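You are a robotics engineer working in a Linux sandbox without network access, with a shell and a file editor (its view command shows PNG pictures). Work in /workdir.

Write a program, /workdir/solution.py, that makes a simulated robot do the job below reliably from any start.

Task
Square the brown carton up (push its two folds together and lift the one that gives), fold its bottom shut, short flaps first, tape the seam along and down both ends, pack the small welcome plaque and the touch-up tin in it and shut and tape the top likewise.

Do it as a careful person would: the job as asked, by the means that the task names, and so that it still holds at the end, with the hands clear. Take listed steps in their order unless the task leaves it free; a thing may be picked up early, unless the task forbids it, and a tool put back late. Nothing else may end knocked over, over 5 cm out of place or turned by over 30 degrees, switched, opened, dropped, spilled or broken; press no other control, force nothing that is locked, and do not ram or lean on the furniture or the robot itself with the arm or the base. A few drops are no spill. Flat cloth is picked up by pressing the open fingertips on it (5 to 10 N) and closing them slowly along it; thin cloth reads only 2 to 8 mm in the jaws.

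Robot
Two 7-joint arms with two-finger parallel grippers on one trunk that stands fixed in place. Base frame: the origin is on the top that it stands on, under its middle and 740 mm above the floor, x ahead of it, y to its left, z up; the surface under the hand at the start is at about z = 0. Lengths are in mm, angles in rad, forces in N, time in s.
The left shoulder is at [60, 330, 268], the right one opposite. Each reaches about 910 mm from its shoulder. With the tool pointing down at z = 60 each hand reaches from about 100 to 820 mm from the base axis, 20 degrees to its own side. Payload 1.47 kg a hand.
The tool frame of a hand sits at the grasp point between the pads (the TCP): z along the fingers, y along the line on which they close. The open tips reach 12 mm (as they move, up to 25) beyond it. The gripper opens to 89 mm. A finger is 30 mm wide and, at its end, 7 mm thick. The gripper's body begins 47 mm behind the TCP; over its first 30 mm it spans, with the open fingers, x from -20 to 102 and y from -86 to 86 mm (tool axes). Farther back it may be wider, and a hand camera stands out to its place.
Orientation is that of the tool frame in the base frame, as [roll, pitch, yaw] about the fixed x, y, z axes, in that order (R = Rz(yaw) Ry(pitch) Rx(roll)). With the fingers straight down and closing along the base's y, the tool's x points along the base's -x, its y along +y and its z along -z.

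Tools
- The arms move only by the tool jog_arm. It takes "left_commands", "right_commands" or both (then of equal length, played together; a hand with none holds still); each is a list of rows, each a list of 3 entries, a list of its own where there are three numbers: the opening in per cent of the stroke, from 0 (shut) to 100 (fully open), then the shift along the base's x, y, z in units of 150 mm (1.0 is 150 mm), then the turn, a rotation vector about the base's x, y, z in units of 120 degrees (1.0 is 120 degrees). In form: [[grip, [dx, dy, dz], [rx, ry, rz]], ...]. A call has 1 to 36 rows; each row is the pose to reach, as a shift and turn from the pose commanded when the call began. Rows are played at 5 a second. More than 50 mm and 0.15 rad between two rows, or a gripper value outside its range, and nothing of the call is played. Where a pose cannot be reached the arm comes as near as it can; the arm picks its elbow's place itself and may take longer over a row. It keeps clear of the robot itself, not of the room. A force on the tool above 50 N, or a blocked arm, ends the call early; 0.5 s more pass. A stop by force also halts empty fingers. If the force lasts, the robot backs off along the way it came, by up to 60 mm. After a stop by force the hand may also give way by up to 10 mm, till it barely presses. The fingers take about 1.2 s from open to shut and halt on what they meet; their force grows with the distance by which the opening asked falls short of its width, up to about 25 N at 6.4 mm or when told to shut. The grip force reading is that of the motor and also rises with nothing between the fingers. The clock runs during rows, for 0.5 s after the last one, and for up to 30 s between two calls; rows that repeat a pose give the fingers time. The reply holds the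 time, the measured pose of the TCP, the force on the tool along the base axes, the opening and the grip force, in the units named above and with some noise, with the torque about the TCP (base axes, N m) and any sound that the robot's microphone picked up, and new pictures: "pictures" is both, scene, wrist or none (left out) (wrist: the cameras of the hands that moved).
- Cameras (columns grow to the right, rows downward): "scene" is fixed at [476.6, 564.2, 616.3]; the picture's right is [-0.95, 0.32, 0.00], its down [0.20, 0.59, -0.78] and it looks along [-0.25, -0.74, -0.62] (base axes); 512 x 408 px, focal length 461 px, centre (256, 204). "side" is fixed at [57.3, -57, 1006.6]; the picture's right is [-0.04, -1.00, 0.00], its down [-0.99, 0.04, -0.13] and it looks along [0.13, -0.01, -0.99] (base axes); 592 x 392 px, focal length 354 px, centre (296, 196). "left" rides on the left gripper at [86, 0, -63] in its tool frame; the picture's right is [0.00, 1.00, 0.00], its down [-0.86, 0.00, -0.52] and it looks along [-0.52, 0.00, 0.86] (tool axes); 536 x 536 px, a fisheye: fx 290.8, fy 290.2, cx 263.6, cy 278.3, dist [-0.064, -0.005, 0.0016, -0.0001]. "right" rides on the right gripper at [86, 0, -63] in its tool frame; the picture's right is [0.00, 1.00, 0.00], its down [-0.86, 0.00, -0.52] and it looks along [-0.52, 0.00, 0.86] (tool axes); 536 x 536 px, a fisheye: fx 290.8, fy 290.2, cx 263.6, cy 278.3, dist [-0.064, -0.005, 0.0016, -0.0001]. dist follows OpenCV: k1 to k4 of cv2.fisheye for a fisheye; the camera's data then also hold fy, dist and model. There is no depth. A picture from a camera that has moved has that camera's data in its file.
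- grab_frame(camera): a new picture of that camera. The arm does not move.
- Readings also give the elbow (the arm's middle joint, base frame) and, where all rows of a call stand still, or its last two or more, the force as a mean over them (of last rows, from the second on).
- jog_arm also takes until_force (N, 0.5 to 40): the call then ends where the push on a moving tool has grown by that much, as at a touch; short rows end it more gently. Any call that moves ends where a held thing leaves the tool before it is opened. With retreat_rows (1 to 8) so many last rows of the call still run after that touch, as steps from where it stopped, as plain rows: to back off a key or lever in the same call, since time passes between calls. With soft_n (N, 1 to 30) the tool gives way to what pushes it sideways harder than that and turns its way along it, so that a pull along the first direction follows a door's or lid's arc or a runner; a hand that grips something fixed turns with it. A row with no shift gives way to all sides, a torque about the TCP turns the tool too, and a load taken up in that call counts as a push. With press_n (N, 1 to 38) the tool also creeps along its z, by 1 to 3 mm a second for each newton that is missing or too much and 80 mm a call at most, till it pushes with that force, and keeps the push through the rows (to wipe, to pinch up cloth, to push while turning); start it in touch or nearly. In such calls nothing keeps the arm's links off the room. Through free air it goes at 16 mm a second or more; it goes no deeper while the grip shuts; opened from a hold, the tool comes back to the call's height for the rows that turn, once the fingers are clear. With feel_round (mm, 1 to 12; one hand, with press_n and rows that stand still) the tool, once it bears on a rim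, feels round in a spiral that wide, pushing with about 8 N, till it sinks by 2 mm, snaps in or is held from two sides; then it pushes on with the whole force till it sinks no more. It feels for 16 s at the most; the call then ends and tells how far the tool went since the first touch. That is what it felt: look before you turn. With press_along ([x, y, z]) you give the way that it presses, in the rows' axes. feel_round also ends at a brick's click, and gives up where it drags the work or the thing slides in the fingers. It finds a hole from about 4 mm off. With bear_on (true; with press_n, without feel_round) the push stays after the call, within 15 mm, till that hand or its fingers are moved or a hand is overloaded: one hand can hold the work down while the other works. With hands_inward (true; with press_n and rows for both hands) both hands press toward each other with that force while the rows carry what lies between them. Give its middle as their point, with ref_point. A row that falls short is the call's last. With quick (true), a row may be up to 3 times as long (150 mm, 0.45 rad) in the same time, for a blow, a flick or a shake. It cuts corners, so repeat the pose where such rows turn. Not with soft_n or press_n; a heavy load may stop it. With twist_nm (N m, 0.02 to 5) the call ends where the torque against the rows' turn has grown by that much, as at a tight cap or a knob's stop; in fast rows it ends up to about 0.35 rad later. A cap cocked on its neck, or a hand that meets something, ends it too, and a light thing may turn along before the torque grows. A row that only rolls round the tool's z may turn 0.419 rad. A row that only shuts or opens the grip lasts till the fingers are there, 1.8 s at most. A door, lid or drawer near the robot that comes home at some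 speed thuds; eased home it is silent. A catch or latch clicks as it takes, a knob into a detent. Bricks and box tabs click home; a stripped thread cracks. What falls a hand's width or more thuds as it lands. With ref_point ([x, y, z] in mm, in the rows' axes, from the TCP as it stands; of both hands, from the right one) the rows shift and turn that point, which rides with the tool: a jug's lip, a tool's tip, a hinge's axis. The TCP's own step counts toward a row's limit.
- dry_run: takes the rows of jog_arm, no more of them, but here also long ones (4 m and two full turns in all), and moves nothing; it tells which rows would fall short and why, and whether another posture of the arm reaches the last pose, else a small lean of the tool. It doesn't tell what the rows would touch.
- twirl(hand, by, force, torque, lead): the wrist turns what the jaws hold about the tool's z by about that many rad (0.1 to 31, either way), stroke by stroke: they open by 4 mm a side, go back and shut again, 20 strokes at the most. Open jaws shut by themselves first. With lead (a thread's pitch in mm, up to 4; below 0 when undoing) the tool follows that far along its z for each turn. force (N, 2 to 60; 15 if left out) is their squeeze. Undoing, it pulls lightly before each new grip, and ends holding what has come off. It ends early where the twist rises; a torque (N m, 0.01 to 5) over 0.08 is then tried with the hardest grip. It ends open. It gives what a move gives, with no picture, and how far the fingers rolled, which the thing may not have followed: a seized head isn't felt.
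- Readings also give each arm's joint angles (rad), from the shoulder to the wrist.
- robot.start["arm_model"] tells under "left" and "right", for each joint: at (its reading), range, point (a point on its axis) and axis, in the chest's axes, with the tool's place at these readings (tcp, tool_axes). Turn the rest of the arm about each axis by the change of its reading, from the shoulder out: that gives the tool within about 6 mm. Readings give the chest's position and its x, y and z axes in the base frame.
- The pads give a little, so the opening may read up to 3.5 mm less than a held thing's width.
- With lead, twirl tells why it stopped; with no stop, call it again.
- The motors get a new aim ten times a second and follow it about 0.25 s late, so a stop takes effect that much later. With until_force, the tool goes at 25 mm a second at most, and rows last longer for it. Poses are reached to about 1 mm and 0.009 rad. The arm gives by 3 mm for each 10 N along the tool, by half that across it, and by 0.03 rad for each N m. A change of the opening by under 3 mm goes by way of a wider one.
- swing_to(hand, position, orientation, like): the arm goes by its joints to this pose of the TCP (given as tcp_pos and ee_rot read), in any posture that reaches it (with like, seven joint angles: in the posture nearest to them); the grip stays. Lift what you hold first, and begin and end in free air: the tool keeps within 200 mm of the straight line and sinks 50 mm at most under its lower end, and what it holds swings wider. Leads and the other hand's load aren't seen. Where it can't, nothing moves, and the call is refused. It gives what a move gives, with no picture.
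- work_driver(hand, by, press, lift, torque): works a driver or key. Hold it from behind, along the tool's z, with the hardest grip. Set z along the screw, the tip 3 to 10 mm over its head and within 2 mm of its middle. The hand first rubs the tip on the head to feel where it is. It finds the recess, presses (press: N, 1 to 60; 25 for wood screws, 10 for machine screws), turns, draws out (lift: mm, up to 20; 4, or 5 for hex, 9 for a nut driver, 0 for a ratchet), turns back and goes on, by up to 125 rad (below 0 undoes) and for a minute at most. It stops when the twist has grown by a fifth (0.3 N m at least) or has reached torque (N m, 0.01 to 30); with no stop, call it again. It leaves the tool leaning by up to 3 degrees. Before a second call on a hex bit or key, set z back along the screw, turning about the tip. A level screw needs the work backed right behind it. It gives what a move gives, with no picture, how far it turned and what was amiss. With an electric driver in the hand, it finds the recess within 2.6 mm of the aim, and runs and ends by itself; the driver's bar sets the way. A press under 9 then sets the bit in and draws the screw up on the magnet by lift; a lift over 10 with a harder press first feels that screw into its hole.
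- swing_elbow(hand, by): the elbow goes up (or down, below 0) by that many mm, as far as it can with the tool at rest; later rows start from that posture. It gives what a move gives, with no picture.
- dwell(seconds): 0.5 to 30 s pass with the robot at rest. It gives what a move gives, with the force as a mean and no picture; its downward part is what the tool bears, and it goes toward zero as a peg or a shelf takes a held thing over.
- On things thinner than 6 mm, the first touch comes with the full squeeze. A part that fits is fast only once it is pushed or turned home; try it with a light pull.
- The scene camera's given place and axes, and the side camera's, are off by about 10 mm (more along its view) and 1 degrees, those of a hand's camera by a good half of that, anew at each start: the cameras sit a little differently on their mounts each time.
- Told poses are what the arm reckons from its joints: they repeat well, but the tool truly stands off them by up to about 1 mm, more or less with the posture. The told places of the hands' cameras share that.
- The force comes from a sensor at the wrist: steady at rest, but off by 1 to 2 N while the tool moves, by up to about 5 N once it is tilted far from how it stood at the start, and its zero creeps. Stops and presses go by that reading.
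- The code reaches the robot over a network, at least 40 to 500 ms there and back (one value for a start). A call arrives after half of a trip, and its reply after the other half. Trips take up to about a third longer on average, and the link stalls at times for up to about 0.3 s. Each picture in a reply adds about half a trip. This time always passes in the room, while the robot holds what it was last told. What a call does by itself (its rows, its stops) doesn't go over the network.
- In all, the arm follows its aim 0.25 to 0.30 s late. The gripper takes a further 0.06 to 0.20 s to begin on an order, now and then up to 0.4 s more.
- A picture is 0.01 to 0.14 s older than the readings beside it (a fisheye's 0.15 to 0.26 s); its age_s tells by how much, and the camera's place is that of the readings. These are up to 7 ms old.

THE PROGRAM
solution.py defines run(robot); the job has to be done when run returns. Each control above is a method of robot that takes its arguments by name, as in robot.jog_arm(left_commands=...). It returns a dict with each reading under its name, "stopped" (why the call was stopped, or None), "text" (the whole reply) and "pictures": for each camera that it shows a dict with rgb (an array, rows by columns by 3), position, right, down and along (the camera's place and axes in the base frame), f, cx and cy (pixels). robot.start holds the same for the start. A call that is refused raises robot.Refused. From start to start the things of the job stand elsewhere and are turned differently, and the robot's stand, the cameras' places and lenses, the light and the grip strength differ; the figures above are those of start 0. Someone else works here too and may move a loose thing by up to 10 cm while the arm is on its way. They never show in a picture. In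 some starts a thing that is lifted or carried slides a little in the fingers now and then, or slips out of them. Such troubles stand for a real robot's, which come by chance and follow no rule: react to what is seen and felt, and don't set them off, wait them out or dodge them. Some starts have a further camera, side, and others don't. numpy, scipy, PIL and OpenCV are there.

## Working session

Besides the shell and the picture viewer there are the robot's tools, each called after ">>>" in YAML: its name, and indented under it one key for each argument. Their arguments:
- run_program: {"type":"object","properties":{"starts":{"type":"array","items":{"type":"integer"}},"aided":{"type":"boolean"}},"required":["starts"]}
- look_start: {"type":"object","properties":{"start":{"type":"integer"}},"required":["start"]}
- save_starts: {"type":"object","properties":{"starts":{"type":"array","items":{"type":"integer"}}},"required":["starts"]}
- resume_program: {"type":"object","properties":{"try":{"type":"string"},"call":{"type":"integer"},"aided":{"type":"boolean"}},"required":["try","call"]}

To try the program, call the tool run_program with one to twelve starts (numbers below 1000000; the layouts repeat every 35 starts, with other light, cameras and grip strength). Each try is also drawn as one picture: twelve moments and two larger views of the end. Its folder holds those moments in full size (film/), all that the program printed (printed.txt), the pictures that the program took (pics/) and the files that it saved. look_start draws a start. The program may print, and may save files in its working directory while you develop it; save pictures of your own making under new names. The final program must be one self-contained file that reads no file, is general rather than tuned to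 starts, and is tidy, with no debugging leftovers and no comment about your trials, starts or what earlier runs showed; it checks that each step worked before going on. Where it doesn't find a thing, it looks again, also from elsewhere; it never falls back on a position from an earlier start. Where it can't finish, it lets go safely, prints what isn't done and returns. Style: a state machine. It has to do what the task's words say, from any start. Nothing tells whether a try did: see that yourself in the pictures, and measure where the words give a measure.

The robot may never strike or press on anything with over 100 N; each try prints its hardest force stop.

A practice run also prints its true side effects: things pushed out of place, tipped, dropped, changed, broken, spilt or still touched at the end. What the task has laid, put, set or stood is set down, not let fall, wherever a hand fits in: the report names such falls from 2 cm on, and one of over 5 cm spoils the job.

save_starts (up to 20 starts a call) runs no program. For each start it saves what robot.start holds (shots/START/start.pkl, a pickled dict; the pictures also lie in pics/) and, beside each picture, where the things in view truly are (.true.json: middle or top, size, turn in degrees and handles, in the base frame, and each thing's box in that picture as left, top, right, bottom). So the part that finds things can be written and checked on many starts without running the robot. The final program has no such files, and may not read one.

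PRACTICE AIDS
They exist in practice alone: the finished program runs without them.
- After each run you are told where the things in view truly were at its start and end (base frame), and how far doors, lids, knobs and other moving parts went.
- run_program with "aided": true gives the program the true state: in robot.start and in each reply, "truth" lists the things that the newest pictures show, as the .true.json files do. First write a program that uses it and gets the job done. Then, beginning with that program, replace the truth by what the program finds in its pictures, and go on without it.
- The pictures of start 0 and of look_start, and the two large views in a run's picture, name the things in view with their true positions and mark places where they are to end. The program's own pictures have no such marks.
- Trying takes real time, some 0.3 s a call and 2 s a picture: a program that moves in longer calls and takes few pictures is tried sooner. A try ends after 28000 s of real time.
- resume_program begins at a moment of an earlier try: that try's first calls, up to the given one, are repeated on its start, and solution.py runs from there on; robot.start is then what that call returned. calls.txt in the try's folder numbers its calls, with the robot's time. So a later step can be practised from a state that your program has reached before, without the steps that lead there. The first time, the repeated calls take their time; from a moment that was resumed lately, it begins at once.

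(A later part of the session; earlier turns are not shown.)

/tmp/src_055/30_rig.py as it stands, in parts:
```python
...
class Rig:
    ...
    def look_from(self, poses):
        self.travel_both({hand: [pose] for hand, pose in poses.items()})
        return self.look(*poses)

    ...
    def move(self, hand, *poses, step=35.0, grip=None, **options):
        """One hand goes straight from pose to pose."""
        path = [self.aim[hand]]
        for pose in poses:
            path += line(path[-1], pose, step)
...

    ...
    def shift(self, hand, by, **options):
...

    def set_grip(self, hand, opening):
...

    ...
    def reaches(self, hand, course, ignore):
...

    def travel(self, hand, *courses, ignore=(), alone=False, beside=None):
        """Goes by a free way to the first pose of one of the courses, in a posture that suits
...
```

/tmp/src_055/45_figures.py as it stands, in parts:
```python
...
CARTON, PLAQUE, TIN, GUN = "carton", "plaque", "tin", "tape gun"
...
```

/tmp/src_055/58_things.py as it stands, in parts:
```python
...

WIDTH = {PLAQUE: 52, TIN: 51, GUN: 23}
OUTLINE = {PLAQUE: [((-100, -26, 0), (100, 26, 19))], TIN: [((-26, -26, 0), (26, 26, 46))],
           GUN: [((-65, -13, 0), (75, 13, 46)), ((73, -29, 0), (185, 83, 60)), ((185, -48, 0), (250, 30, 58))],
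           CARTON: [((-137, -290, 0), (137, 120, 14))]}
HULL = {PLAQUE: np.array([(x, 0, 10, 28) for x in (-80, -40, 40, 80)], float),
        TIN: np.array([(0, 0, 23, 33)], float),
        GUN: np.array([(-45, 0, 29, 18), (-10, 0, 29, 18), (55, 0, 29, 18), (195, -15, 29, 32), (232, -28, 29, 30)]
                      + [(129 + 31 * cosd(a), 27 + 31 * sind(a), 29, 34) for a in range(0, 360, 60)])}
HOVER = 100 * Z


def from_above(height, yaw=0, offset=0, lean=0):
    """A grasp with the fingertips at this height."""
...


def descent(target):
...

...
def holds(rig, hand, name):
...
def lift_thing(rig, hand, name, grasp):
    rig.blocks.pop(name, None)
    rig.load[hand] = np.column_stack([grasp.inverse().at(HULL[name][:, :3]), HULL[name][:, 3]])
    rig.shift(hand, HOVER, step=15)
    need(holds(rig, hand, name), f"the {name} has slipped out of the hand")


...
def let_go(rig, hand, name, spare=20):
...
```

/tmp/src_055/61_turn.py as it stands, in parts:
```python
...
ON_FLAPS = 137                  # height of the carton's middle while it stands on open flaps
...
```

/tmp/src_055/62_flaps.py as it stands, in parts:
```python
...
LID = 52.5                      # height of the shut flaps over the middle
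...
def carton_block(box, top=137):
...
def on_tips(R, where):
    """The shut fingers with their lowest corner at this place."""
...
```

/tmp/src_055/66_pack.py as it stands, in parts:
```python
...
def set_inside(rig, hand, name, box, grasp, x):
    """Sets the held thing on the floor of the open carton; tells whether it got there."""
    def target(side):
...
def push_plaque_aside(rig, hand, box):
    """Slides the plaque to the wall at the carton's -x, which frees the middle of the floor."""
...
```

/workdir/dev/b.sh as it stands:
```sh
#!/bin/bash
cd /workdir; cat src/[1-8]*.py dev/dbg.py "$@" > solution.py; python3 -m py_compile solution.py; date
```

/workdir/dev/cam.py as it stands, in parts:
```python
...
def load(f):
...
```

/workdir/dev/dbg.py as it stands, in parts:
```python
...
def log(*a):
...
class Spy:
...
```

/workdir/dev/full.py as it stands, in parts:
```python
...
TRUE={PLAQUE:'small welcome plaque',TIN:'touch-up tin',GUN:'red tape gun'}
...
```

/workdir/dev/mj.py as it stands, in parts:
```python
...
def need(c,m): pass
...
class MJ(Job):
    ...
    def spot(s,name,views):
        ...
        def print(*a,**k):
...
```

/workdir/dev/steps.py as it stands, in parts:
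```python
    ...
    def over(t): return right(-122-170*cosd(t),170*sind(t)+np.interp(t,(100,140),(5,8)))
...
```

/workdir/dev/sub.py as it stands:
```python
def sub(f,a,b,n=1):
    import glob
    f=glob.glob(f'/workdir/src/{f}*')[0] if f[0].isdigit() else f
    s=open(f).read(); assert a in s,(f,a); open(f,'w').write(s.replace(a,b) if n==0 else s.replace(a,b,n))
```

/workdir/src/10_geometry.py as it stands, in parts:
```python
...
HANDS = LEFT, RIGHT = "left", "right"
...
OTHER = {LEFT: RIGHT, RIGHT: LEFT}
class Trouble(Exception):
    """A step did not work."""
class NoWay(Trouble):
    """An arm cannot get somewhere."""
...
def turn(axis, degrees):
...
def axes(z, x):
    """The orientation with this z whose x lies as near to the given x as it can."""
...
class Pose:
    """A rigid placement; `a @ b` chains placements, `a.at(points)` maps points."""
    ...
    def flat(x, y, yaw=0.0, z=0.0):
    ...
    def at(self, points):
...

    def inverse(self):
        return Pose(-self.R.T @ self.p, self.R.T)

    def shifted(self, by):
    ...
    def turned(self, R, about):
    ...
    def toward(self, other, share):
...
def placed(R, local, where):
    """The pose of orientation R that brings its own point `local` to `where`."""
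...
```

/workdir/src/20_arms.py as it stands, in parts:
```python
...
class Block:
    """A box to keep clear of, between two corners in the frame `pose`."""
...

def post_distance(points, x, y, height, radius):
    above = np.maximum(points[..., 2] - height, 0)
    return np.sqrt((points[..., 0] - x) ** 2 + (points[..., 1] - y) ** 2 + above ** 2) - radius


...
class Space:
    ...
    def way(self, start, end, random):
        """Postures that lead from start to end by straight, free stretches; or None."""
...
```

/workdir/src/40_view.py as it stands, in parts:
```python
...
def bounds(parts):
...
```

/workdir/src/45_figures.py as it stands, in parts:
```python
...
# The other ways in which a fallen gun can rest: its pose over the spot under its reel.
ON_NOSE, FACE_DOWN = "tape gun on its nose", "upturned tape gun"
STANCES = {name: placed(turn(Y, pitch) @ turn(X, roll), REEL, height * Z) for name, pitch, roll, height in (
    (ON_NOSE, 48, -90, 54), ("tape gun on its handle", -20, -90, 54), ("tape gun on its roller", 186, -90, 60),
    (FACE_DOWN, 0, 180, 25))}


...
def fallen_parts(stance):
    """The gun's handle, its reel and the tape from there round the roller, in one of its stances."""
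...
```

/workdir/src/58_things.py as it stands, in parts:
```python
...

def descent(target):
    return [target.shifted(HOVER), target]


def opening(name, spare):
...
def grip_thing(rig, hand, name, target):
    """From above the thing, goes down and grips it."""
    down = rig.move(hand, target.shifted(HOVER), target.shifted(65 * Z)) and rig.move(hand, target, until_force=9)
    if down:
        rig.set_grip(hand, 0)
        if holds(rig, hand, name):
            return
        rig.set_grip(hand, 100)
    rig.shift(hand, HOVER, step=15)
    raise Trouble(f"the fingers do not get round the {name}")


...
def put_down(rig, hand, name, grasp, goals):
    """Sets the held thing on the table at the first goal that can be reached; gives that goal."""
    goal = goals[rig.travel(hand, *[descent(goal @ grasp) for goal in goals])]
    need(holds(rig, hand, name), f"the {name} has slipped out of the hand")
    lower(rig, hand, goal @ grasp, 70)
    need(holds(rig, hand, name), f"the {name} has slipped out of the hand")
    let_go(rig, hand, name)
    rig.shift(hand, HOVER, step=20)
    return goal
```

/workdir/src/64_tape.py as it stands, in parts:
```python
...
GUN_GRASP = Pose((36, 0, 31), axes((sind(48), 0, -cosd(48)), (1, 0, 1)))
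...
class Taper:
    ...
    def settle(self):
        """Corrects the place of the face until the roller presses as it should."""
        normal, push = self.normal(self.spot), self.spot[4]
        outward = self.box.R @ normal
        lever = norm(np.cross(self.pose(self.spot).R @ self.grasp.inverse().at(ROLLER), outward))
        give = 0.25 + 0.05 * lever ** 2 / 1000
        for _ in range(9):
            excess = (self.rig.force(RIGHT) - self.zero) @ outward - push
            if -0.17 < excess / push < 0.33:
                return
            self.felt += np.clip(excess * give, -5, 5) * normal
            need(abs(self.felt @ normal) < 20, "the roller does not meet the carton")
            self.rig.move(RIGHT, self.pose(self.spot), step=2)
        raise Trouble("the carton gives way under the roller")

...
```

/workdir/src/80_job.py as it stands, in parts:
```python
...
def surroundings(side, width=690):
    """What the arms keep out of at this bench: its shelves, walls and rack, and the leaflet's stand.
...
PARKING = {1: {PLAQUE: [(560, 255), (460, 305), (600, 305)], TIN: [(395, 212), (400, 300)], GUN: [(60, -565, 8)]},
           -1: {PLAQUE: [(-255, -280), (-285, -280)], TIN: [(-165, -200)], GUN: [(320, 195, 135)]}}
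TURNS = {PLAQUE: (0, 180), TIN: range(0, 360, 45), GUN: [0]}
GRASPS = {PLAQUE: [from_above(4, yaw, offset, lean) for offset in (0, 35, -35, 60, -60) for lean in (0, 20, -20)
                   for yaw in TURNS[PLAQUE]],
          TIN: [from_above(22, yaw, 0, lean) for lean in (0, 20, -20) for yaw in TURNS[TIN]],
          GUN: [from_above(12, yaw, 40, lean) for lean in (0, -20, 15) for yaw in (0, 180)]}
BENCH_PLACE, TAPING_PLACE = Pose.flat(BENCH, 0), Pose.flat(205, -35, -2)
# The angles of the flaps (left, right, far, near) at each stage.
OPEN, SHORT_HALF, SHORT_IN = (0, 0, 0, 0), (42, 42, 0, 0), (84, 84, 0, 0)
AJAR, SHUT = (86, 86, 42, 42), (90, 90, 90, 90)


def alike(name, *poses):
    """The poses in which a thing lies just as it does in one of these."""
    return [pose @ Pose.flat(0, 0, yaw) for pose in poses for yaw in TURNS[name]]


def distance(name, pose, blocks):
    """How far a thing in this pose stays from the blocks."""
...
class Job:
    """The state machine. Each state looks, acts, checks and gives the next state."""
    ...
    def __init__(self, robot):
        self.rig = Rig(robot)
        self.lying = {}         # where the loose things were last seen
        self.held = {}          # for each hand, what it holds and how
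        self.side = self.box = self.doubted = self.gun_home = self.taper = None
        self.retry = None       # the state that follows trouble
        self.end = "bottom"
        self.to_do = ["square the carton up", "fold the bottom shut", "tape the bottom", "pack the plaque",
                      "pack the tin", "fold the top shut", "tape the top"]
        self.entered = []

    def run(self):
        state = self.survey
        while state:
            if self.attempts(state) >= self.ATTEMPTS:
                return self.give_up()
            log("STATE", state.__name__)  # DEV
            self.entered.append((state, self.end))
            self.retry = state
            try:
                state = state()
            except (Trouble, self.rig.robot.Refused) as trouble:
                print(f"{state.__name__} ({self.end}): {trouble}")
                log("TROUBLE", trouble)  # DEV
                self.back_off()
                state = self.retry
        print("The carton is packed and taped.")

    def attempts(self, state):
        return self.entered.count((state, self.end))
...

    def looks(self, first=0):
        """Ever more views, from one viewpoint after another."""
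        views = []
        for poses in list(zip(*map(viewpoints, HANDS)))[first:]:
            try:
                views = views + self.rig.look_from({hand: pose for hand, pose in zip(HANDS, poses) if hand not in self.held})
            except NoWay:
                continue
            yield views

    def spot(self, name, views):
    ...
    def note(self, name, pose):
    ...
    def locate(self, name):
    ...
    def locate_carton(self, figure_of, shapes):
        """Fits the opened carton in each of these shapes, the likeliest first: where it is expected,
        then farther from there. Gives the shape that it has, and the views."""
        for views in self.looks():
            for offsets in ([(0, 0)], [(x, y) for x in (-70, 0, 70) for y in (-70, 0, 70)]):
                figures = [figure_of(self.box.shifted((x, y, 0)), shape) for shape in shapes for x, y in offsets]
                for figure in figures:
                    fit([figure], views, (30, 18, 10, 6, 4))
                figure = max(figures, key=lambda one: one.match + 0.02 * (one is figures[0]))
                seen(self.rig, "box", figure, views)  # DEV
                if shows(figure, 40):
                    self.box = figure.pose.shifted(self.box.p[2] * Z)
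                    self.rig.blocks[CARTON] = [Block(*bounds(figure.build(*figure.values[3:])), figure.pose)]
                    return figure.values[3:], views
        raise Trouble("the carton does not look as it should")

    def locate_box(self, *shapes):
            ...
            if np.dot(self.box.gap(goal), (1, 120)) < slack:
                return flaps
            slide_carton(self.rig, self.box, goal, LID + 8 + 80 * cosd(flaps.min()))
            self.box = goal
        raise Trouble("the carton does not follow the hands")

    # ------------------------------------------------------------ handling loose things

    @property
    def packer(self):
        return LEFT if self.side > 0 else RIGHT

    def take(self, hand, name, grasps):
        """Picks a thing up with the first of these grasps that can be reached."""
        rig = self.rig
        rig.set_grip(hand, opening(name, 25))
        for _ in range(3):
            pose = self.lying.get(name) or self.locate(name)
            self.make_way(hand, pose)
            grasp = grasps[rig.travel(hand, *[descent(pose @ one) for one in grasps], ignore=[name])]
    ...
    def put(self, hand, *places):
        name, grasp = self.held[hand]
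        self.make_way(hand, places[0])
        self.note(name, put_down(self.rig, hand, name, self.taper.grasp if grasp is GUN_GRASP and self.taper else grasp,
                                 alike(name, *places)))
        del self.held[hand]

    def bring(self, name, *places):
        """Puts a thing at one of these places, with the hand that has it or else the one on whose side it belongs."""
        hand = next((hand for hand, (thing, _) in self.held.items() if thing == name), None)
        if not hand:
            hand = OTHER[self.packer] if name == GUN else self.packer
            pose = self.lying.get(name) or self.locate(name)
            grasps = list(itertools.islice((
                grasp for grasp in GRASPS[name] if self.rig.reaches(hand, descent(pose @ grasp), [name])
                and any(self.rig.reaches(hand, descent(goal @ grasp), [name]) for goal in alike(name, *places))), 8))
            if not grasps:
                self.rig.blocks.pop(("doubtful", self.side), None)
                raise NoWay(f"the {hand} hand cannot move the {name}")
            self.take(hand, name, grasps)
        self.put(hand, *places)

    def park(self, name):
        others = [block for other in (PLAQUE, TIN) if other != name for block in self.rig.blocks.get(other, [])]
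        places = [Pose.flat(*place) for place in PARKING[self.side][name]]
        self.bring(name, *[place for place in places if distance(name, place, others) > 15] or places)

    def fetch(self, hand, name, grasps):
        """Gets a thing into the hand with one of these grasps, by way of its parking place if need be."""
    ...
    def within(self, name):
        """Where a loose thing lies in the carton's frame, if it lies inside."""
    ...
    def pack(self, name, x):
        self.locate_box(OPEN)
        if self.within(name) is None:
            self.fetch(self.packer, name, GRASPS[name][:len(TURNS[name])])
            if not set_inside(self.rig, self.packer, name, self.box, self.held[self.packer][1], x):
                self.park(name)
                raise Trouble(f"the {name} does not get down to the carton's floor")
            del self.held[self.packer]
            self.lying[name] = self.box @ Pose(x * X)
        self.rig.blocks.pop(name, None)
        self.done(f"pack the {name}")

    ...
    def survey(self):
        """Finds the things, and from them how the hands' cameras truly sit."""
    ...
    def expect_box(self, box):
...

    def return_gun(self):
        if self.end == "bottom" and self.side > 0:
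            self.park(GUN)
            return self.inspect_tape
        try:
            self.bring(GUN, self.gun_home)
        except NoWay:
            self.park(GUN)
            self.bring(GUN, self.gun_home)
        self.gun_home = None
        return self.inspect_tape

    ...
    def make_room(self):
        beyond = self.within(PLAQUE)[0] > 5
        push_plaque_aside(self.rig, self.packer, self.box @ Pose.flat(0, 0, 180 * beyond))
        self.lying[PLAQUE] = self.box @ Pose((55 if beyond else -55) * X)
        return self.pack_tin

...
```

```bash
cd /workdir && grep -n 'looks(' src/*.py | cut -c1-120; cat > /tmp/e.py <<'E'
exec(open('dev/sub.py').read())
sub('45','''ON_NOSE, FACE_DOWN = "tape gun on its nose", "upturned tape gun"
STANCES = {name: placed(turn(Y, pitch) @ turn(X, roll), REEL, height * Z) for name, pitch, roll, height in (
    (ON_NOSE, 48, -90, 54), ("tape gun on its handle", -20, -90, 54), ("tape gun on its roller", 186, -90, 60),
    (FACE_DOWN, 0, 180, 25))}
''','''ON_NOSE, ON_HANDLE, ON_ROLLER, ON_HUB = (f"tape gun on its {part}" for part in ("nose", "handle", "roller", "hub"))
STANCES = {name: placed(turn(Y, pitch) @ turn(X, roll), REEL, height * Z) for name, pitch, roll, height
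           in ((ON_NOSE, 48, -90, 54), (ON_HANDLE, -20, -90, 54), (ON_ROLLER, 186, -90, 60), (ON_HUB, 0, 180, 25))}
''')
sub('58','''HOVER = 100 * Z
''','''WIDTH.update({ON_NOSE: 54, ON_HANDLE: 54, ON_ROLLER: 54, ON_HUB: WIDTH[GUN]})
OUTLINE.update({name: [bounds([part]) for part in fallen_parts(stance)] for name, stance in STANCES.items()})
HULL.update({name: stance.balls(HULL[GUN]) for name, stance in STANCES.items()})
HOVER = 100 * Z
''')
sub('10','''    def inverse(self):''','''    def balls(self, balls):
        """Maps rows of (x, y, z, radius)."""
        return np.column_stack([self.at(balls[:, :3]), balls[:, 3]])

    def inverse(self):''')
sub('58','np.column_stack([grasp.inverse().at(HULL[name][:, :3]), HULL[name][:, 3]])','grasp.inverse().balls(HULL[name])')
open('src/58_things.py','a').write('''def tip_over(rig, hand, way):
    """From over the standing gun that it has just set down, the open hand pushes the top of the reel this way."""
    rig.set_grip(hand, 100)
    rig.shift(hand, 15 * Z - HOVER)
    rig.shift(hand, 85 * way, step=8, until_force=12)
    rig.shift(hand, HOVER)


''')
sub('64','''        for _ in range(9):
            excess''','''        for _ in range(9):
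            need(holds(self.rig, RIGHT, GUN), "the gun has slipped out of the hand")
            excess''')
sub('80','''TURNS = {PLAQUE: (0, 180), TIN: range(0, 360, 45), GUN: [0]}''','''TIPPING_PLACE = {1: Pose.flat(225, -450), -1: Pose.flat(300, 220, 180)}
TURNS = {PLAQUE: (0, 180), TIN: range(0, 360, 45)}''')
sub('80','''for lean in (0, -20, 15) for yaw in (0, 180)]}''','''for lean in (0, -20, 15) for yaw in (0, 180)],
          ON_HUB: [STANCES[ON_HUB] @ GUN_GRASP.turned(turn(X, 180), 28 * Z)],
          **{name: [from_above(70, yaw + free_side, 0, lean) for yaw, lean in ((0, 15), (0, 35), (0, 0), (180, -40))]
             for name, free_side in ((ON_NOSE, 0), (ON_HANDLE, 180), (ON_ROLLER, 0))}}''')
sub('80','for pose in poses for yaw in TURNS[name]]','for pose in poses for yaw in TURNS.get(name, [0])]')
sub('80','''        self.retry = None       # the state that follows trouble
''','''        self.retry = None       # the state that follows trouble
        self.waiting = None     # the state that waits for a fallen gun
''')
sub('80','''                state = self.retry
''','''                state = self.retry
                if self.side and GUN not in self.lying and state != self.right_gun:
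                    self.waiting, state = state, self.right_gun
''')
sub('80','''    def looks(self, first=0):
        """Ever more views, from one viewpoint after another."""
        views = []
        for poses in list(zip(*map(viewpoints, HANDS)))[first:]:
            try:
                views = views + self.rig.look_from({hand: pose for hand, pose in zip(HANDS, poses) if hand not in self.held})
            except NoWay:
                continue
            yield views
''','''    def looks(self, least=1):
        """Ever more views, from one viewpoint after another."""
        views = []
        for poses in zip(*map(viewpoints, HANDS)):
            try:
                views = views + self.rig.look_from({hand: pose for hand, pose in zip(HANDS, poses) if hand not in self.held})
            except NoWay:
                continue
            if len(views) >= least:
                yield views
''')
sub('80','''        for views in self.looks():
            if len(views) < 6:
                continue
''','''        for views in self.looks(6):
''')
sub('80','''    def return_gun(self):''','''    def right_gun(self):
        """Gets a gun that has fallen onto its proper side again: it is stood in a free place and tipped over."""
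        names = [name for name, _ in self.held.values()] or (
            name for views in self.looks(6) for name in (GUN, *STANCES) if self.spot(name, views))
        name, place = next(iter(names), None), TIPPING_PLACE[self.side]
        need(name, "the tape gun is not to be seen")
        if name == GUN:
            return self.waiting
        if name == ON_HUB:
            stood_up = STANCES[ON_NOSE] @ STANCES[ON_HUB].inverse()
            self.bring(name, *[place @ Pose.flat(0, 50, yaw) @ stood_up for yaw in range(0, 360, 45)])
        else:
            self.bring(name, place)
            tip_over(self.rig, OTHER[self.packer], -place.R[:, 1])
        del self.lying[name], self.rig.blocks[name]
        return self.right_gun

    def return_gun(self):''')
E
python3 /tmp/e.py; cat > dev/t_right.py <<'E'
import sys; sys.argv=['x']
__name__='x'
exec(open('/workdir/dev/mj.py').read())
LOUD=False
rng=np.random.default_rng(3)
for name in STANCES:
  for k in range(8):
    j=MJ(0); j.survey(); j.note(PLAQUE,Pose.flat(560,255)); j.note(TIN,Pose.flat(395,212)); j.expect_box(TAPING_PLACE.shifted(ON_FLAPS*Z)); j.rig.blocks[CARTON]=carton_block(j.box,55)
    del j.lying[GUN],j.rig.blocks[GUN]
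    while 1:
        P=Pose.flat(rng.uniform(130,280),rng.uniform(-520,-250),(-80+180*(name==ON_ROLLER))+rng.uniform(-45,60))
        b=P.balls(HULL[name])
        if distance(name,P,j.rig.blocks[CARTON])>5 and (post_distance(b[:,:3],60,-330,200,50)-b[:,3]).min()>0: break
    j.spot=lambda n,v:(j.note(n,P) or True) if n==name else None
    t=time.time()
    try: j.right_gun(); r='ok'
    except Trouble as e: r=str(e)
    print(name[-6:],P.p[:2].round(),round(P.yaw),r,round(time.time()-t),flush=True)
E
export OMP_NUM_THREADS=1; python3 dev/t_right.py 2>&1 | grep -v '^  ' | tail -40
```

```text
src/80_job.py:109:    def looks(self, first=0):
src/80_job.py:133:        need(any(self.spot(name, views) for views in self.looks()), f"the {name} is not to be seen")
src/80_job.py:143:        for views in self.looks():
src/80_job.py:265:        for views in self.looks():
s nose [ 217. -495.] -80 the left hand cannot move the tape gun on its nose 0
s nose [ 202. -477.] -48 the left hand cannot move the tape gun on its nose 0
s nose [ 195. -362.] -48 the left hand cannot move the tape gun on its nose 0
s nose [ 273. -443.] -57 the left hand cannot move the tape gun on its nose 0
s nose [ 234. -441.] -125 the left hand cannot move the tape gun on its nose 0
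s nose [ 276. -439.] -92 the left hand cannot move the tape gun on its nose 0
s nose [ 264. -362.] -76 the left hand cannot move the tape gun on its nose 0
s nose [ 246. -512.] -51 the left hand cannot move the tape gun on its nose 0
handle [ 270. -464.] -59 the left hand cannot move the tape gun on its handle 0
handle [ 175. -320.] -49 the left hand cannot move the tape gun on its handle 0
handle [ 163. -296.] -56 the left hand cannot move the tape gun on its handle 0
handle [ 257. -414.] -75 the left hand cannot move the tape gun on its handle 0
handle [ 261. -446.] -66 the left hand cannot move the tape gun on its handle 0
handle [ 190. -355.] -104 the left hand cannot move the tape gun on its handle 0
handle [ 258. -474.] -24 the left hand cannot move the tape gun on its handle 0
handle [ 248. -307.] -119 the left hand cannot move the tape gun on its handle 0
roller [ 185. -497.] 75 the left hand cannot move the tape gun on its roller 0
roller [ 232. -421.] 117 the left hand cannot move the tape gun on its roller 0
roller [ 213. -466.] 107 the left hand cannot move the tape gun on its roller 0
roller [ 246. -414.] 57 the left hand cannot move the tape gun on its roller 0
roller [ 189. -426.] 92 the left hand cannot move the tape gun on its roller 0
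roller [ 202. -495.] 112 the left hand cannot move the tape gun on its roller 0
roller [ 268. -368.] 133 the left hand cannot move the tape gun on its roller 0
roller [ 202. -427.] 82 the left hand cannot move the tape gun on its roller 0
ts hub [ 216. -434.] -60 the left hand cannot move the tape gun on its hub 0
ts hub [ 217. -492.] -79 the left hand cannot move the tape gun on its hub 0
ts hub [ 230. -430.] -104 the left hand cannot move the tape gun on its hub 0
ts hub [ 270. -454.] -110 the left hand cannot move the tape gun on its hub 0
ts hub [ 172. -428.] -101 the left hand cannot move the tape gun on its hub 0
ts hub [ 192. -340.] -32 the left hand cannot move the tape gun on its hub 0
ts hub [ 280. -481.] -69 the left hand cannot move the tape gun on its hub 0
ts hub [ 262. -506.] -63 the left hand cannot move the tape gun on its hub 0
```

```bash
cd /workdir && cat > /tmp/e.py <<'E'
exec(open('dev/sub.py').read())
sub('80','hand = OTHER[self.packer] if name == GUN else self.packer','hand = self.packer if name in (PLAQUE, TIN) else OTHER[self.packer]')
E
python3 /tmp/e.py; export OMP_NUM_THREADS=1; python3 dev/t_right.py 2>&1 | grep -v '^  ' | sed 's/the right hand cannot move.*/CANNOT/' | paste - - - -
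```

```text
s nose [ 217. -495.] -80 the right arm finds no way to [ 238. -450.  197.] 1	s nose [ 202. -477.] -48 the right arm finds no way to [ 238. -450.  197.] 1	s nose [ 195. -362.] -48 the right arm finds no way to [ 239. -450.  196.] 1	s nose [ 273. -443.] -57 the right arm finds no way to [ 238. -450.  197.] 1
s nose [ 234. -441.] -125 the right arm finds no way to [ 239. -450.  196.] 1	s nose [ 276. -439.] -92 the right arm finds no way to [ 239. -450.  196.] 1	s nose [ 264. -362.] -76 the right arm finds no way to [ 239. -450.  196.] 1	s nose [ 246. -512.] -51 the right arm finds no way to [ 231. -450.  195.] 1
handle [ 270. -464.] -59 ok 1	handle [ 175. -320.] -49 CANNOT	handle [ 163. -296.] -56 CANNOT	handle [ 257. -414.] -75 ok 1
handle [ 261. -446.] -66 ok 1	handle [ 190. -355.] -104 CANNOT	handle [ 258. -474.] -24 ok 1	handle [ 248. -307.] -119 ok 1
roller [ 185. -497.] 75 the right arm finds no way to [ 225. -450.  192.] 1	roller [ 232. -421.] 117 the right arm finds no way to [ 225. -450.  192.] 1	roller [ 213. -466.] 107 the right arm finds no way to [ 225. -450.  192.] 1	roller [ 246. -414.] 57 the right arm finds no way to [ 238. -450.  197.] 1
roller [ 189. -426.] 92 CANNOT	roller [ 202. -495.] 112 the right arm finds no way to [ 225. -450.  192.] 1	roller [ 268. -368.] 133 the right arm finds no way to [ 225. -450.  192.] 1	roller [ 202. -427.] 82 the right arm finds no way to [ 225. -450.  192.] 1
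ts hub [ 216. -434.] -60 CANNOT	ts hub [ 217. -492.] -79 CANNOT	ts hub [ 230. -430.] -104 CANNOT	ts hub [ 270. -454.] -110 CANNOT
ts hub [ 172. -428.] -101 CANNOT	ts hub [ 192. -340.] -32 CANNOT	ts hub [ 280. -481.] -69 CANNOT	ts hub [ 262. -506.] -63 CANNOT
```

```bash
cd /workdir && cat > /tmp/e.py <<'E'
exec(open('dev/sub.py').read())
s=open('src/80_job.py').read()
a=s.index('          GUN: [from_above(12'); b=s.index('BENCH_PLACE, TAPING')
s=s[:a]+'''          GUN: [from_above(12, yaw, 40, lean) for lean in (0, -20, 15) for yaw in (0, 180)]}
GRASPS[ON_HUB] = [STANCES[ON_HUB] @ grasp.turned(turn(X, 180), 27 * Z) for grasp in [GUN_GRASP] + GRASPS[GUN]]
GRASPS.update({name: [from_above(70, side + yaw, 0, lean) for side in free_sides
                      for yaw, lean in ((0, 15), (0, 35), (0, 0), (180, -40), (0, 55), (180, -55))]
               for name, free_sides in ((ON_NOSE, [0]), (ON_HANDLE, [180]), (ON_ROLLER, [0, 180]))})
'''+s[b:]
open('src/80_job.py','w').write(s)
E
python3 /tmp/e.py; cat > dev/t_right2.py <<'E'
import sys; sys.argv=['x']
__name__='x'
exec(open('/workdir/dev/mj.py').read())
LOUD=False
j=MJ(0); j.survey(); j.note(PLAQUE,Pose.flat(560,255)); j.note(TIN,Pose.flat(395,212)); j.expect_box(TAPING_PLACE.shifted(ON_FLAPS*Z)); j.rig.blocks[CARTON]=carton_block(j.box,55)
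del j.lying[GUN],j.rig.blocks[GUN]; rig=j.rig
def row(name,P,load):
    o=''
    for g in GRASPS[name]:
        rig.load[RIGHT]=g.inverse().balls(HULL[name]) if load else np.zeros((0,4))
        o+='.#'[rig.reaches(RIGHT,descent(P@g),[name])]
    return o
for name in STANCES:
    print(name)
    print(' from',*[f'{x},{y},{w}:'+row(name,Pose.flat(x,y,w+180*(name==ON_ROLLER)),0) for x,y,w in ((188,-345,-84),(160,-300,-60),(220,-350,-77),(125,-480,-114),(230,-450,-90),(200,-480,-30))])
    up=STANCES[ON_NOSE]@STANCES[ON_HUB].inverse() if name==ON_HUB else Pose()
    for x,y in ((200,-470),(250,-430),(240,-500)):
        print(' to',x,y,*[f'{w}:'+row(name,Pose.flat(x,y,w)@up,1) for w in (range(0,360,45) if name==ON_HUB else (0,-25,-50,-75))])
E
export OMP_NUM_THREADS=1; python3 dev/t_right2.py 2>&1 | grep -v '^  '
```

```text
tape gun on its nose
 from 188,-345,-84:...... 160,-300,-60:...... 220,-350,-77:##.### 125,-480,-114:##.### 230,-450,-90:###### 200,-480,-30:######
 to 200 -470 0:###### -25:###### -50:###### -75:######
 to 250 -430 0:...... -25:...... -50:###### -75:######
 to 240 -500 0:...... -25:####.. -50:###### -75:######
tape gun on its handle
 from 188,-345,-84:...... 160,-300,-60:...... 220,-350,-77:...... 125,-480,-114:...... 230,-450,-90:#.#.## 200,-480,-30:..#...
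 to 200 -470 0:..#... -25:...... -50:...... -75:..#...
 to 250 -430 0:..#... -25:...... -50:...... -75:#.#...
 to 240 -500 0:#.#... -25:#.#... -50:...... -75:#.#...
tape gun on its roller
 from 188,-345,-84:............ 160,-300,-60:............ 220,-350,-77:......##.### 125,-480,-114:......##.### 230,-450,-90:#.#.######## 200,-480,-30:..#...######
 to 200 -470 0:............ -25:######..#... -50:............ -75:######..#...
 to 250 -430 0:............ -25:............ -50:######..#... -75:#######.#...
 to 240 -500 0:###...#.#... -25:####..#.#... -50:######..#... -75:#######.#...
tape gun on its hub
 from 188,-345,-84:....... 160,-300,-60:....... 220,-350,-77:....... 125,-480,-114:....... 230,-450,-90:.###### 200,-480,-30:.......
 to 200 -470 0:#...#.. 45:####### 90:#...... 135:....... 180:####..# 225:....... 270:.....#. 315:.######
 to 250 -430 0:....... 45:....... 90:....... 135:....... 180:...#..# 225:#...... 270:....... 315:.#####.
 to 240 -500 0:....... 45:####### 90:....... 135:....... 180:####### 225:#...... 270:....##. 315:.###.##
```

```bash
cd /workdir && cat > /tmp/e.py <<'E'
exec(open('dev/sub.py').read())
s=open('src/80_job.py').read()
a=s.index('GRASPS[ON_HUB] = '); b=s.index('BENCH_PLACE, TAPING')
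s=s[:a]+'''GRASPS.update({name: [STANCES[name] @ grasp.turned(turn(X, roll), 27 * Z) for grasp in [GUN_GRASP] + GRASPS[GUN]]
               for name, roll in ((ON_NOSE, 0), (ON_HUB, 180))})
'''+s[b:]
a=s.index('    def right_gun'); b=s.index('    def return_gun')
s=s[:a]+'''    def right_gun(self):
        """Gets a fallen gun onto its proper side again. From its hub it is first stood on its nose;
        one that stands where it cannot be gripped is tipped over."""
        names = [name for name, _ in self.held.values()] or (
            name for views in self.looks(6) for name in (GUN, *STANCES) if self.spot(name, views))
        name, rig = next(iter(names), None), self.rig
        need(name, "the tape gun is not to be seen")
        if name == GUN:
            return self.waiting
        pose, goals = self.lying[name], [Pose.flat(*PARKING[self.side][GUN][0])]
        if name == ON_HUB:
            goals = [STANDING_PLACE[self.side] @ Pose.flat(0, 0, yaw) @ STANCES[ON_NOSE] for yaw in range(0, 360, 30)]
        goals = [goal @ STANCES[name].inverse() for goal in goals]
        if self.held or name == ON_HUB or self.grasps_for(name, goals):
            self.bring(name, *goals)
        else:
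            room = [distance(name, tipped(pose, way), rig.blocks[CARTON] + ARM_FEET) for way in (-1, 1)]
            tip_over(rig, self.handler(name), name, pose, -1 if room[0] > min(room[1], -10) else 1)
        del self.lying[name], rig.blocks[name]
        return self.right_gun

'''+s[b:]
a=s.index('    def bring('); b=s.index('    def park(')
s=s[:a]+'''    def grasps_for(self, name, places):
        """Some grasps with which a thing can be taken and set down at one of these places."""
        hand, pose = self.handler(name), self.lying.get(name) or self.locate(name)
        return list(itertools.islice((
            grasp for grasp in GRASPS.get(name, []) if self.rig.reaches(hand, descent(pose @ grasp), [name])
            and any(self.rig.reaches(hand, descent(goal @ grasp), [name]) for goal in alike(name, *places))), 8))

    def bring(self, name, *places):
        """Puts a thing at one of these places, with the hand that has it or else the one on whose side it belongs."""
        hand = next((hand for hand, (thing, _) in self.held.items() if thing == name), None)
        if not hand:
            hand, grasps = self.handler(name), self.grasps_for(name, places)
            if not grasps:
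                self.rig.blocks.pop(("doubtful", self.side), None)
                raise NoWay(f"the {hand} hand cannot move the {name}")
            self.take(hand, name, grasps)
        self.put(hand, *places)

'''+s[b:]
s=s.replace('''    @property
    def packer(self):
        return LEFT if self.side > 0 else RIGHT
''','''    def handler(self, name):
        """The hand on whose side of the bench a thing belongs."""
        return LEFT if (self.side > 0) == (name in (PLAQUE, TIN)) else RIGHT
''')
s=s.replace('''        if self.within(name) is None:
            self.fetch(self.packer, name, GRASPS[name][:len(TURNS[name])])
            if not set_inside(self.rig, self.packer, name, self.box, self.held[self.packer][1], x):''','''        if self.within(name) is None:
            hand = self.handler(name)
            self.fetch(hand, name, GRASPS[name][:len(TURNS[name])])
            if not set_inside(self.rig, hand, name, self.box, self.held[hand][1], x):''').replace('del self.held[self.packer]','del self.held[hand]').replace('push_plaque_aside(self.rig, self.packer','push_plaque_aside(self.rig, self.handler(PLAQUE)')
s=s.replace('TIPPING_PLACE = {1: Pose.flat(225, -450), -1: Pose.flat(300, 220, 180)}','STANDING_PLACE = {1: Pose.flat(230, -500, 180), -1: Pose.flat(330, 230)}')
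open('src/80_job.py','w').write(s)
s=open('src/58_things.py').read()
s=s[:s.index('def tip_over')]+'''def tipped(pose, way, angle=90):
    """The pose of the standing gun once it has tipped toward its y (way 1) or away from it (-1)."""
    return pose @ Pose().turned(turn(X, -way * angle), 27 * way * Y)


def tip_over(rig, hand, name, pose, way):
    """Presses a fingertip on the reel of the standing gun and draws it sideways until the gun topples."""
    def course(R):
        return [on_tips(R, pose.at(height * Z)) for height in (230, 125, 95)]

    leans = [turn(Z, yaw) @ turn(Y, lean) @ axes(-Z, X) for lean in (20, 40) for yaw in range(0, 360, 45)]
    leans = [R for R in leans if name == ON_ROLLER or R[:, 0] @ pose.R[:, 0] * (-1) ** (name == ON_HANDLE) > -0.2]
    rig.set_grip(hand, 0)
    _, close, touching = course(leans[rig.travel(hand, *map(course, leans), ignore=[name])])
    need(rig.move(hand, close, until_force=5) and not rig.move(hand, touching, step=3, until_force=3),
         "the finger does not meet the gun's reel")
    start, top = rig.aim[hand], 110 * Z
    rig.move(hand, *[start.shifted(tipped(pose, way, angle).at(top) - pose.at(top)) for angle in range(3, 40, 3)])
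    rig.shift(hand, HOVER)


'''
s=s.replace('WIDTH.update({ON_NOSE: 54, ON_HANDLE: 54, ON_ROLLER: 54, ON_HUB: WIDTH[GUN]})\n','').replace('WIDTH = {PLAQUE: 52, TIN: 51, GUN: 23}','WIDTH = {PLAQUE: 52, TIN: 51, GUN: 23, ON_NOSE: 23, ON_HUB: 23}')
open('src/58_things.py','w').write(s)
sub('20','''

def post_distance''','''ARM_FEET = [Block((10, y - 50, 0), (110, y + 50, 200)) for y in (-330, 330)]


def post_distance''')
E
python3 /tmp/e.py; grep -n -B2 -A3 '^ARM_FEET\|)ARM_FEET\|\]ARM_FEET' src/20_arms.py; grep -n packer src/*.py dev/mj*.py; export OMP_NUM_THREADS=1; sed -i 's/^LOUD=False/LOUD=False\n_t=tip_over\ndef tip_over(*a): print("tip",a[-1],end=" "); _t(*a)/' dev/t_right.py; python3 dev/t_right.py 2>&1 | grep -v '^  ' | sed 's/the right hand cannot move.*/CANNOT/; s/the right arm finds//' | paste - - - -
```

```text
111-
112-MAST = [Block((-110, -32, 0), (65, 32, 118)), Block((-130, -70, 720), (45, 70, 900))]
113:ARM_FEET = [Block((10, y - 50, 0), (110, y + 50, 200)) for y in (-330, 330)]
114-
115-
116-def post_distance(points, x, y, height, radius):
s nose [ 217. -495.] -80  no way to [ 211. -452.  241.] 1	s nose [ 202. -477.] -48  no way to [ 174. -444.  241.] 2	tip 1    17 tip_over:96/jog:71 right [ 199. -368.  153.] room 0.46 clear -1 arms 396 	s nose [ 195. -362.] -48 ok 1
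s nose [ 273. -443.] -57  no way to [ 252. -406.  241.] 1	s nose [ 234. -441.] -125  no way to [ 262. -417.  233.] 1	tip 1    17 tip_over:96/jog:71 right [ 268. -440.  153.] room 0.51 clear -14 arms 387 	s nose [ 276. -439.] -92 ok 1
s nose [ 264. -362.] -76  no way to [ 255. -320.  241.] 1	s nose [ 246. -512.] -51  no way to [ 220. -477.  241.] 1	tip -1    17 tip_over:96/jog:71 right [ 270. -472.  123.] room 0.40 clear -8 arms 438 	handle [ 270. -464.] -59 ok 0
tip 1    18 tip_over:96/jog:71 right [ 182. -321.  123.] room 0.40 clear -7 arms 281 	handle [ 175. -320.] -49 ok 1	tip 1    18 tip_over:96/jog:71 right [ 170. -297.  123.] room 0.41 clear -7 arms 259 	handle [ 163. -296.] -56 ok 1
tip -1    17 tip_over:96/jog:71 right [ 258. -422.  123.] room 0.40 clear -8 arms 430 	handle [ 257. -414.] -75 ok 1	tip -1    17 tip_over:96/jog:71 right [ 261. -454.  123.] room 0.40 clear -8 arms 460 	handle [ 261. -446.] -66 ok 0
tip 1    17 tip_over:96/jog:71 right [ 194. -361.  123.] room 0.41 clear -7 arms 400 	handle [ 190. -355.] -104 ok 1	tip -1    17 tip_over:96/jog:71 right [ 264. -480.  123.] room 0.23 clear -8 arms 459 	handle [ 258. -474.] -24 ok 1
tip 1    17 tip_over:96/jog:71 right [ 248. -315.  123.] room 0.39 clear -8 arms 323 	handle [ 248. -307.] -119 ok 1	tip -1    17 tip_over:96/jog:71 right [ 180. -503.  123.] room 0.40 clear -14 arms 430 	roller [ 185. -497.] 75 ok 1
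tip -1    17 tip_over:96/jog:71 right [ 226. -427.  123.] room 0.41 clear -14 arms 456 	roller [ 232. -421.] 117 ok 1	tip -1    17 tip_over:96/jog:71 right [ 207. -472.  123.] room 0.40 clear -14 arms 434 	roller [ 213. -466.] 107 ok 1
tip -1    17 tip_over:96/jog:71 right [ 240. -420.  123.] room 0.40 clear -14 arms 438 	roller [ 246. -414.] 57 ok 1	tip -1    17 tip_over:96/jog:71 right [ 183. -432.  123.] room 0.33 clear -14 arms 452 	roller [ 189. -426.] 92 ok 1
tip -1    17 tip_over:96/jog:71 right [ 196. -501.  123.] room 0.40 clear -14 arms 420 	roller [ 202. -495.] 112 ok 0	tip -1    17 tip_over:96/jog:71 right [ 268. -376.  123.] room 0.40 clear -14 arms 384 	roller [ 268. -368.] 133 ok 1
tip -1    17 tip_over:96/jog:71 right [ 196. -433.  123.] room 0.37 clear -14 arms 457 	roller [ 202. -427.] 82 ok 1	ts hub [ 216. -434.] -60 ok 10	ts hub [ 217. -492.] -79 ok 10
ts hub [ 230. -430.] -104 ok 9	ts hub [ 270. -454.] -110 CANNOT	ts hub [ 172. -428.] -101 CANNOT	ts hub [ 192. -340.] -32 CANNOT
ts hub [ 280. -481.] -69 ok 12	ts hub [ 262. -506.] -63 ok 12		
```

```bash
cd /workdir && cat > /tmp/e.py <<'E'
exec(open('dev/sub.py').read())
sub('58','''def descent(target):
    return [target.shifted(HOVER), target]
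''','''def descent(target):
    """The way to a grasp: from above or, if the fingers do not close level, straight on."""
    return [target.shifted(HOVER) if abs(target.R[2, 1]) < 0.2 else target @ Pose(-HOVER), target]
''')
sub('58','''    down = rig.move(hand, target.shifted(HOVER), target.shifted(65 * Z)) and rig.move(hand, target, until_force=9)''','''    start, _ = descent(target)
    down = rig.move(hand, start, start.toward(target, 0.35)) and rig.move(hand, target, until_force=9)''')
sub('58','''    rig.shift(hand, HOVER, step=15)
    raise Trouble(f"the fingers''','''    rig.shift(hand, start.p - target.p, step=15)
    raise Trouble(f"the fingers''')
sub('58','''    let_go(rig, hand, name)
    rig.shift(hand, HOVER, step=20)''','''    let_go(rig, hand, name)
    rig.move(hand, descent(rig.aim[hand])[0], step=20)''')
E
python3 /tmp/e.py; export OMP_NUM_THREADS=1; sed -i 's/^for name in STANCES:/for name in (ON_NOSE,):/' dev/t_right.py; python3 dev/t_right.py 2>&1 | grep -v '^  ' | sed 's/the right hand cannot move.*/CANNOT/; s/the right arm finds//; s/tip_over.*//' | paste - - - -
cat > dev/x_right.py <<'E'
def run(robot):
    """from a moment with the bottom taped or tacked; drops the gun over and over and rights it"""
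    import traceback
    try:
        job=Job(Spy(robot)); rig=job.rig; job.side=1; rig.blocks=surroundings(1); job.expect_box(TAPING_PLACE.shifted(ON_FLAPS*Z))
        for h in HANDS: rig.mounts[h][:]=MOUNTS[h]
        rnd=np.random.default_rng(SEED)
        def drop():
            if len(job.entered)>25 or rig.robot.n>800: return None
            job.end=str(len(job.entered))
            job.fetch(RIGHT,GUN,[GUN_GRASP]); t=job.taper; t.box=Pose.flat(rnd.uniform(190,250),-35-rnd.uniform(130,230),rnd.uniform(-15,10),rnd.choice([137,52]))
            a=rig.aim[RIGHT].shifted(100*Z); b=t.pose((-15,LID,90,52,-40)); s=rnd.uniform(.5,1)
            rig.travel(RIGHT,[a.toward(b,s)],[a.toward(b,s).shifted(-80*Y)]); print('drop',rig.robot.n,round(s,2),rig.aim[RIGHT].p.round()); rig.set_grip(RIGHT,100)
            raise Trouble('dropped')
        def first():
            job.retry=drop; job.locate_box(SHUT); raise Trouble('lost')
        job.survey=first; job.run()
    except Exception: print(traceback.format_exc()[-900:]); log(traceback.format_exc())
TRUE.update({n:'red tape gun' for n in STANCES})
E
python3 - <<'E'
import pickle
m={}
for n in (242,243):
    v=pickle.load(open(f'/workdir/runs/055_start1076/view_{n}.pkl','rb')); m[v[0]]=v[2].tolist()
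open('/tmp/m.py','w').write(f'MOUNTS={m}\nSEED=1\n')
E
dev/b.sh dev/full.py dev/x_right.py /tmp/m.py
```

```text
s nose [ 217. -495.] -80 ok 1	s nose [ 202. -477.] -48 ok 16	tip 1    17 	s nose [ 195. -362.] -48 ok 1
s nose [ 273. -443.] -57 ok 1	tip -1    17 	s nose [ 234. -441.] -125 ok 1	tip 1    17 
s nose [ 276. -439.] -92 ok 1	tip 1    17 	s nose [ 264. -362.] -76 ok 1	s nose [ 246. -512.] -51 ok 1
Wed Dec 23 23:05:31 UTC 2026
```

>>> resume_program:
  try: "055_start1076"
  call: 232
  aided: true

```text
start 1076: the program ran to its end; ended at 835 s after 134 calls; force stops 0; side effects: none; picture: runs/057_start1076/film.png
truly, at the start (base frame, mm): brown carton middle [162.0, -36.0, 2.0], turned -107.0 degrees; small welcome plaque middle [323.0, 339.0, 10.0], turned 109.0 degrees; brown carton inside top [119.0, -23.0, 89.0], turned -107.0 degrees; touch-up tin middle [169.0, 210.0, 23.0], turned 101.0 degrees; carton leaflet middle [552.0, -96.0, 133.0], turned -73.0 degrees; brown carton left top flap middle [258.0, -29.0, 9.0], turned to 0.0 degrees (shut 90.0, open 0.0); brown carton front top flap middle [251.0, -63.0, 2.0], turned to 0.0 degrees (shut 90.0, open 0.0); brown carton left wall middle [172.0, -2.0, 9.0], turned to 2.0 degrees (shut 90.0, open 0.0); brown carton back top flap middle [201.0, -226.0, 12.0], turned to 0.0 degrees (shut 90.0, open 0.0); brown carton left bottom flap middle [86.0, 24.0, 9.0], turned to 0.0 degrees (shut 90.0, open 0.0); brown carton back wall middle [112.0, -198.0, 12.0], turned to 178.0 degrees (shut 90.0, open 0.0)
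truly, at the end (base frame, mm): brown carton middle [120.0, -35.0, 137.0], turned -92.0 degrees; small welcome plaque middle [458.0, 305.0, 10.0], turned 180.0 degrees; brown carton inside top [206.0, -37.0, 181.0], turned -92.0 degrees; touch-up tin middle [401.0, 212.0, 23.0], turned 147.0 degrees; red tape gun middle [187.0, -331.0, 87.0], turned -84.0 degrees; brown carton right wall middle [203.0, -159.0, 137.0], turned to 90.1 degrees (shut 90.0, open 0.0); brown carton right bottom flap middle [204.0, -116.0, 183.0], turned to 89.9 degrees (shut 90.0, open 0.0); brown carton left bottom flap middle [209.0, 42.0, 183.0], turned to 89.9 degrees (shut 90.0, open 0.0); brown carton left wall middle [210.0, 85.0, 137.0], turned to 90.1 degrees (shut 90.0, open 0.0); brown carton right top flap middle [203.0, -159.0, 47.0], turned to 0.0 degrees (shut 90.0, open 0.0); brown carton back bottom flap middle [250.0, -38.0, 187.0], turned to 89.9 degrees (shut 90.0, open 0.0); brown carton back wall middle [293.0, -40.0, 137.0], turned to 89.9 degrees (shut 90.0, open 0.0); brown carton front bottom flap middle [163.0, -36.0, 187.0], turned to 90.2 degrees (shut 90.0, open 0.0); brown carton left top flap middle [210.0, 85.0, 47.0], turned to -0.0 degrees (shut 90.0, open 0.0); brown carton back top flap middle [293.0, -40.0, 43.0], turned to 0.8 degrees (shut 90.0, open 0.0); brown carton front top flap middle [120.0, -35.0, 43.0], turned to 0.5 degrees (shut 90.0, open 0.0)
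truly, parts that move: brown carton left top flap turns from 90 (shut) to 0 (open) degrees: 0 at the start, 0 to 0 on the way, -0 at the end; brown carton front top flap turns from 90 (shut) to 0 (open) degrees: 0 at the start, -0.2 to 2.4 on the way, 0.5 at the end; brown carton left wall turns from 90 (shut) to 0 (open) degrees: 2 at the start, 2 to 109 on the way, 90.1 at the end; brown carton back top flap turns from 90 (shut) to 0 (open) degrees: 0 at the start, -0.1 to 1.7 on the way, 0.8 at the end; brown carton left bottom flap turns from 90 (shut) to 0 (open) degrees: 0 at the start, 0 to 145.2 on the way, 89.9 at the end; brown carton back wall turns from 90 (shut) to 0 (open) degrees: 178 at the start, 71 to 178 on the way, 89.9 at the end; brown carton front bottom flap turns from 90 (shut) to 0 (open) degrees: 0 at the start, -1.5 to 90.3 on the way, 90.2 at the end; brown carton back bottom flap turns from 90 (shut) to 0 (open) degrees: 0 at the start, -2.2 to 90.3 on the way, 89.9 at the end
first (bottom): lost
Not done: square the carton up, fold the bottom shut, tape the bottom, pack the plaque, pack the tin, fold the top shut, tape the top
```

```bash
cd /workdir && wc -l src/*.py && cat dev/b.sh && ls runs | tail -5 && cat runs/057_start1076/printed.txt | head -40
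```

```text
  124 src/10_geometry.py
  264 src/20_arms.py
  193 src/30_rig.py
  197 src/40_view.py
  121 src/45_figures.py
  104 src/58_things.py
   93 src/60_square.py
   53 src/61_turn.py
  113 src/62_flaps.py
  145 src/64_tape.py
   38 src/66_pack.py
  445 src/80_job.py
 1890 total
#!/bin/bash
cd /workdir; cat src/[1-8]*.py dev/dbg.py "$@" > solution.py; python3 -m py_compile solution.py; date
056_start3
056_start4
056_start5
056_start6
057_start1076
first (bottom): lost
Not done: square the carton up, fold the bottom shut, tape the bottom, pack the plaque, pack the tin, fold the top shut, tape the top
```

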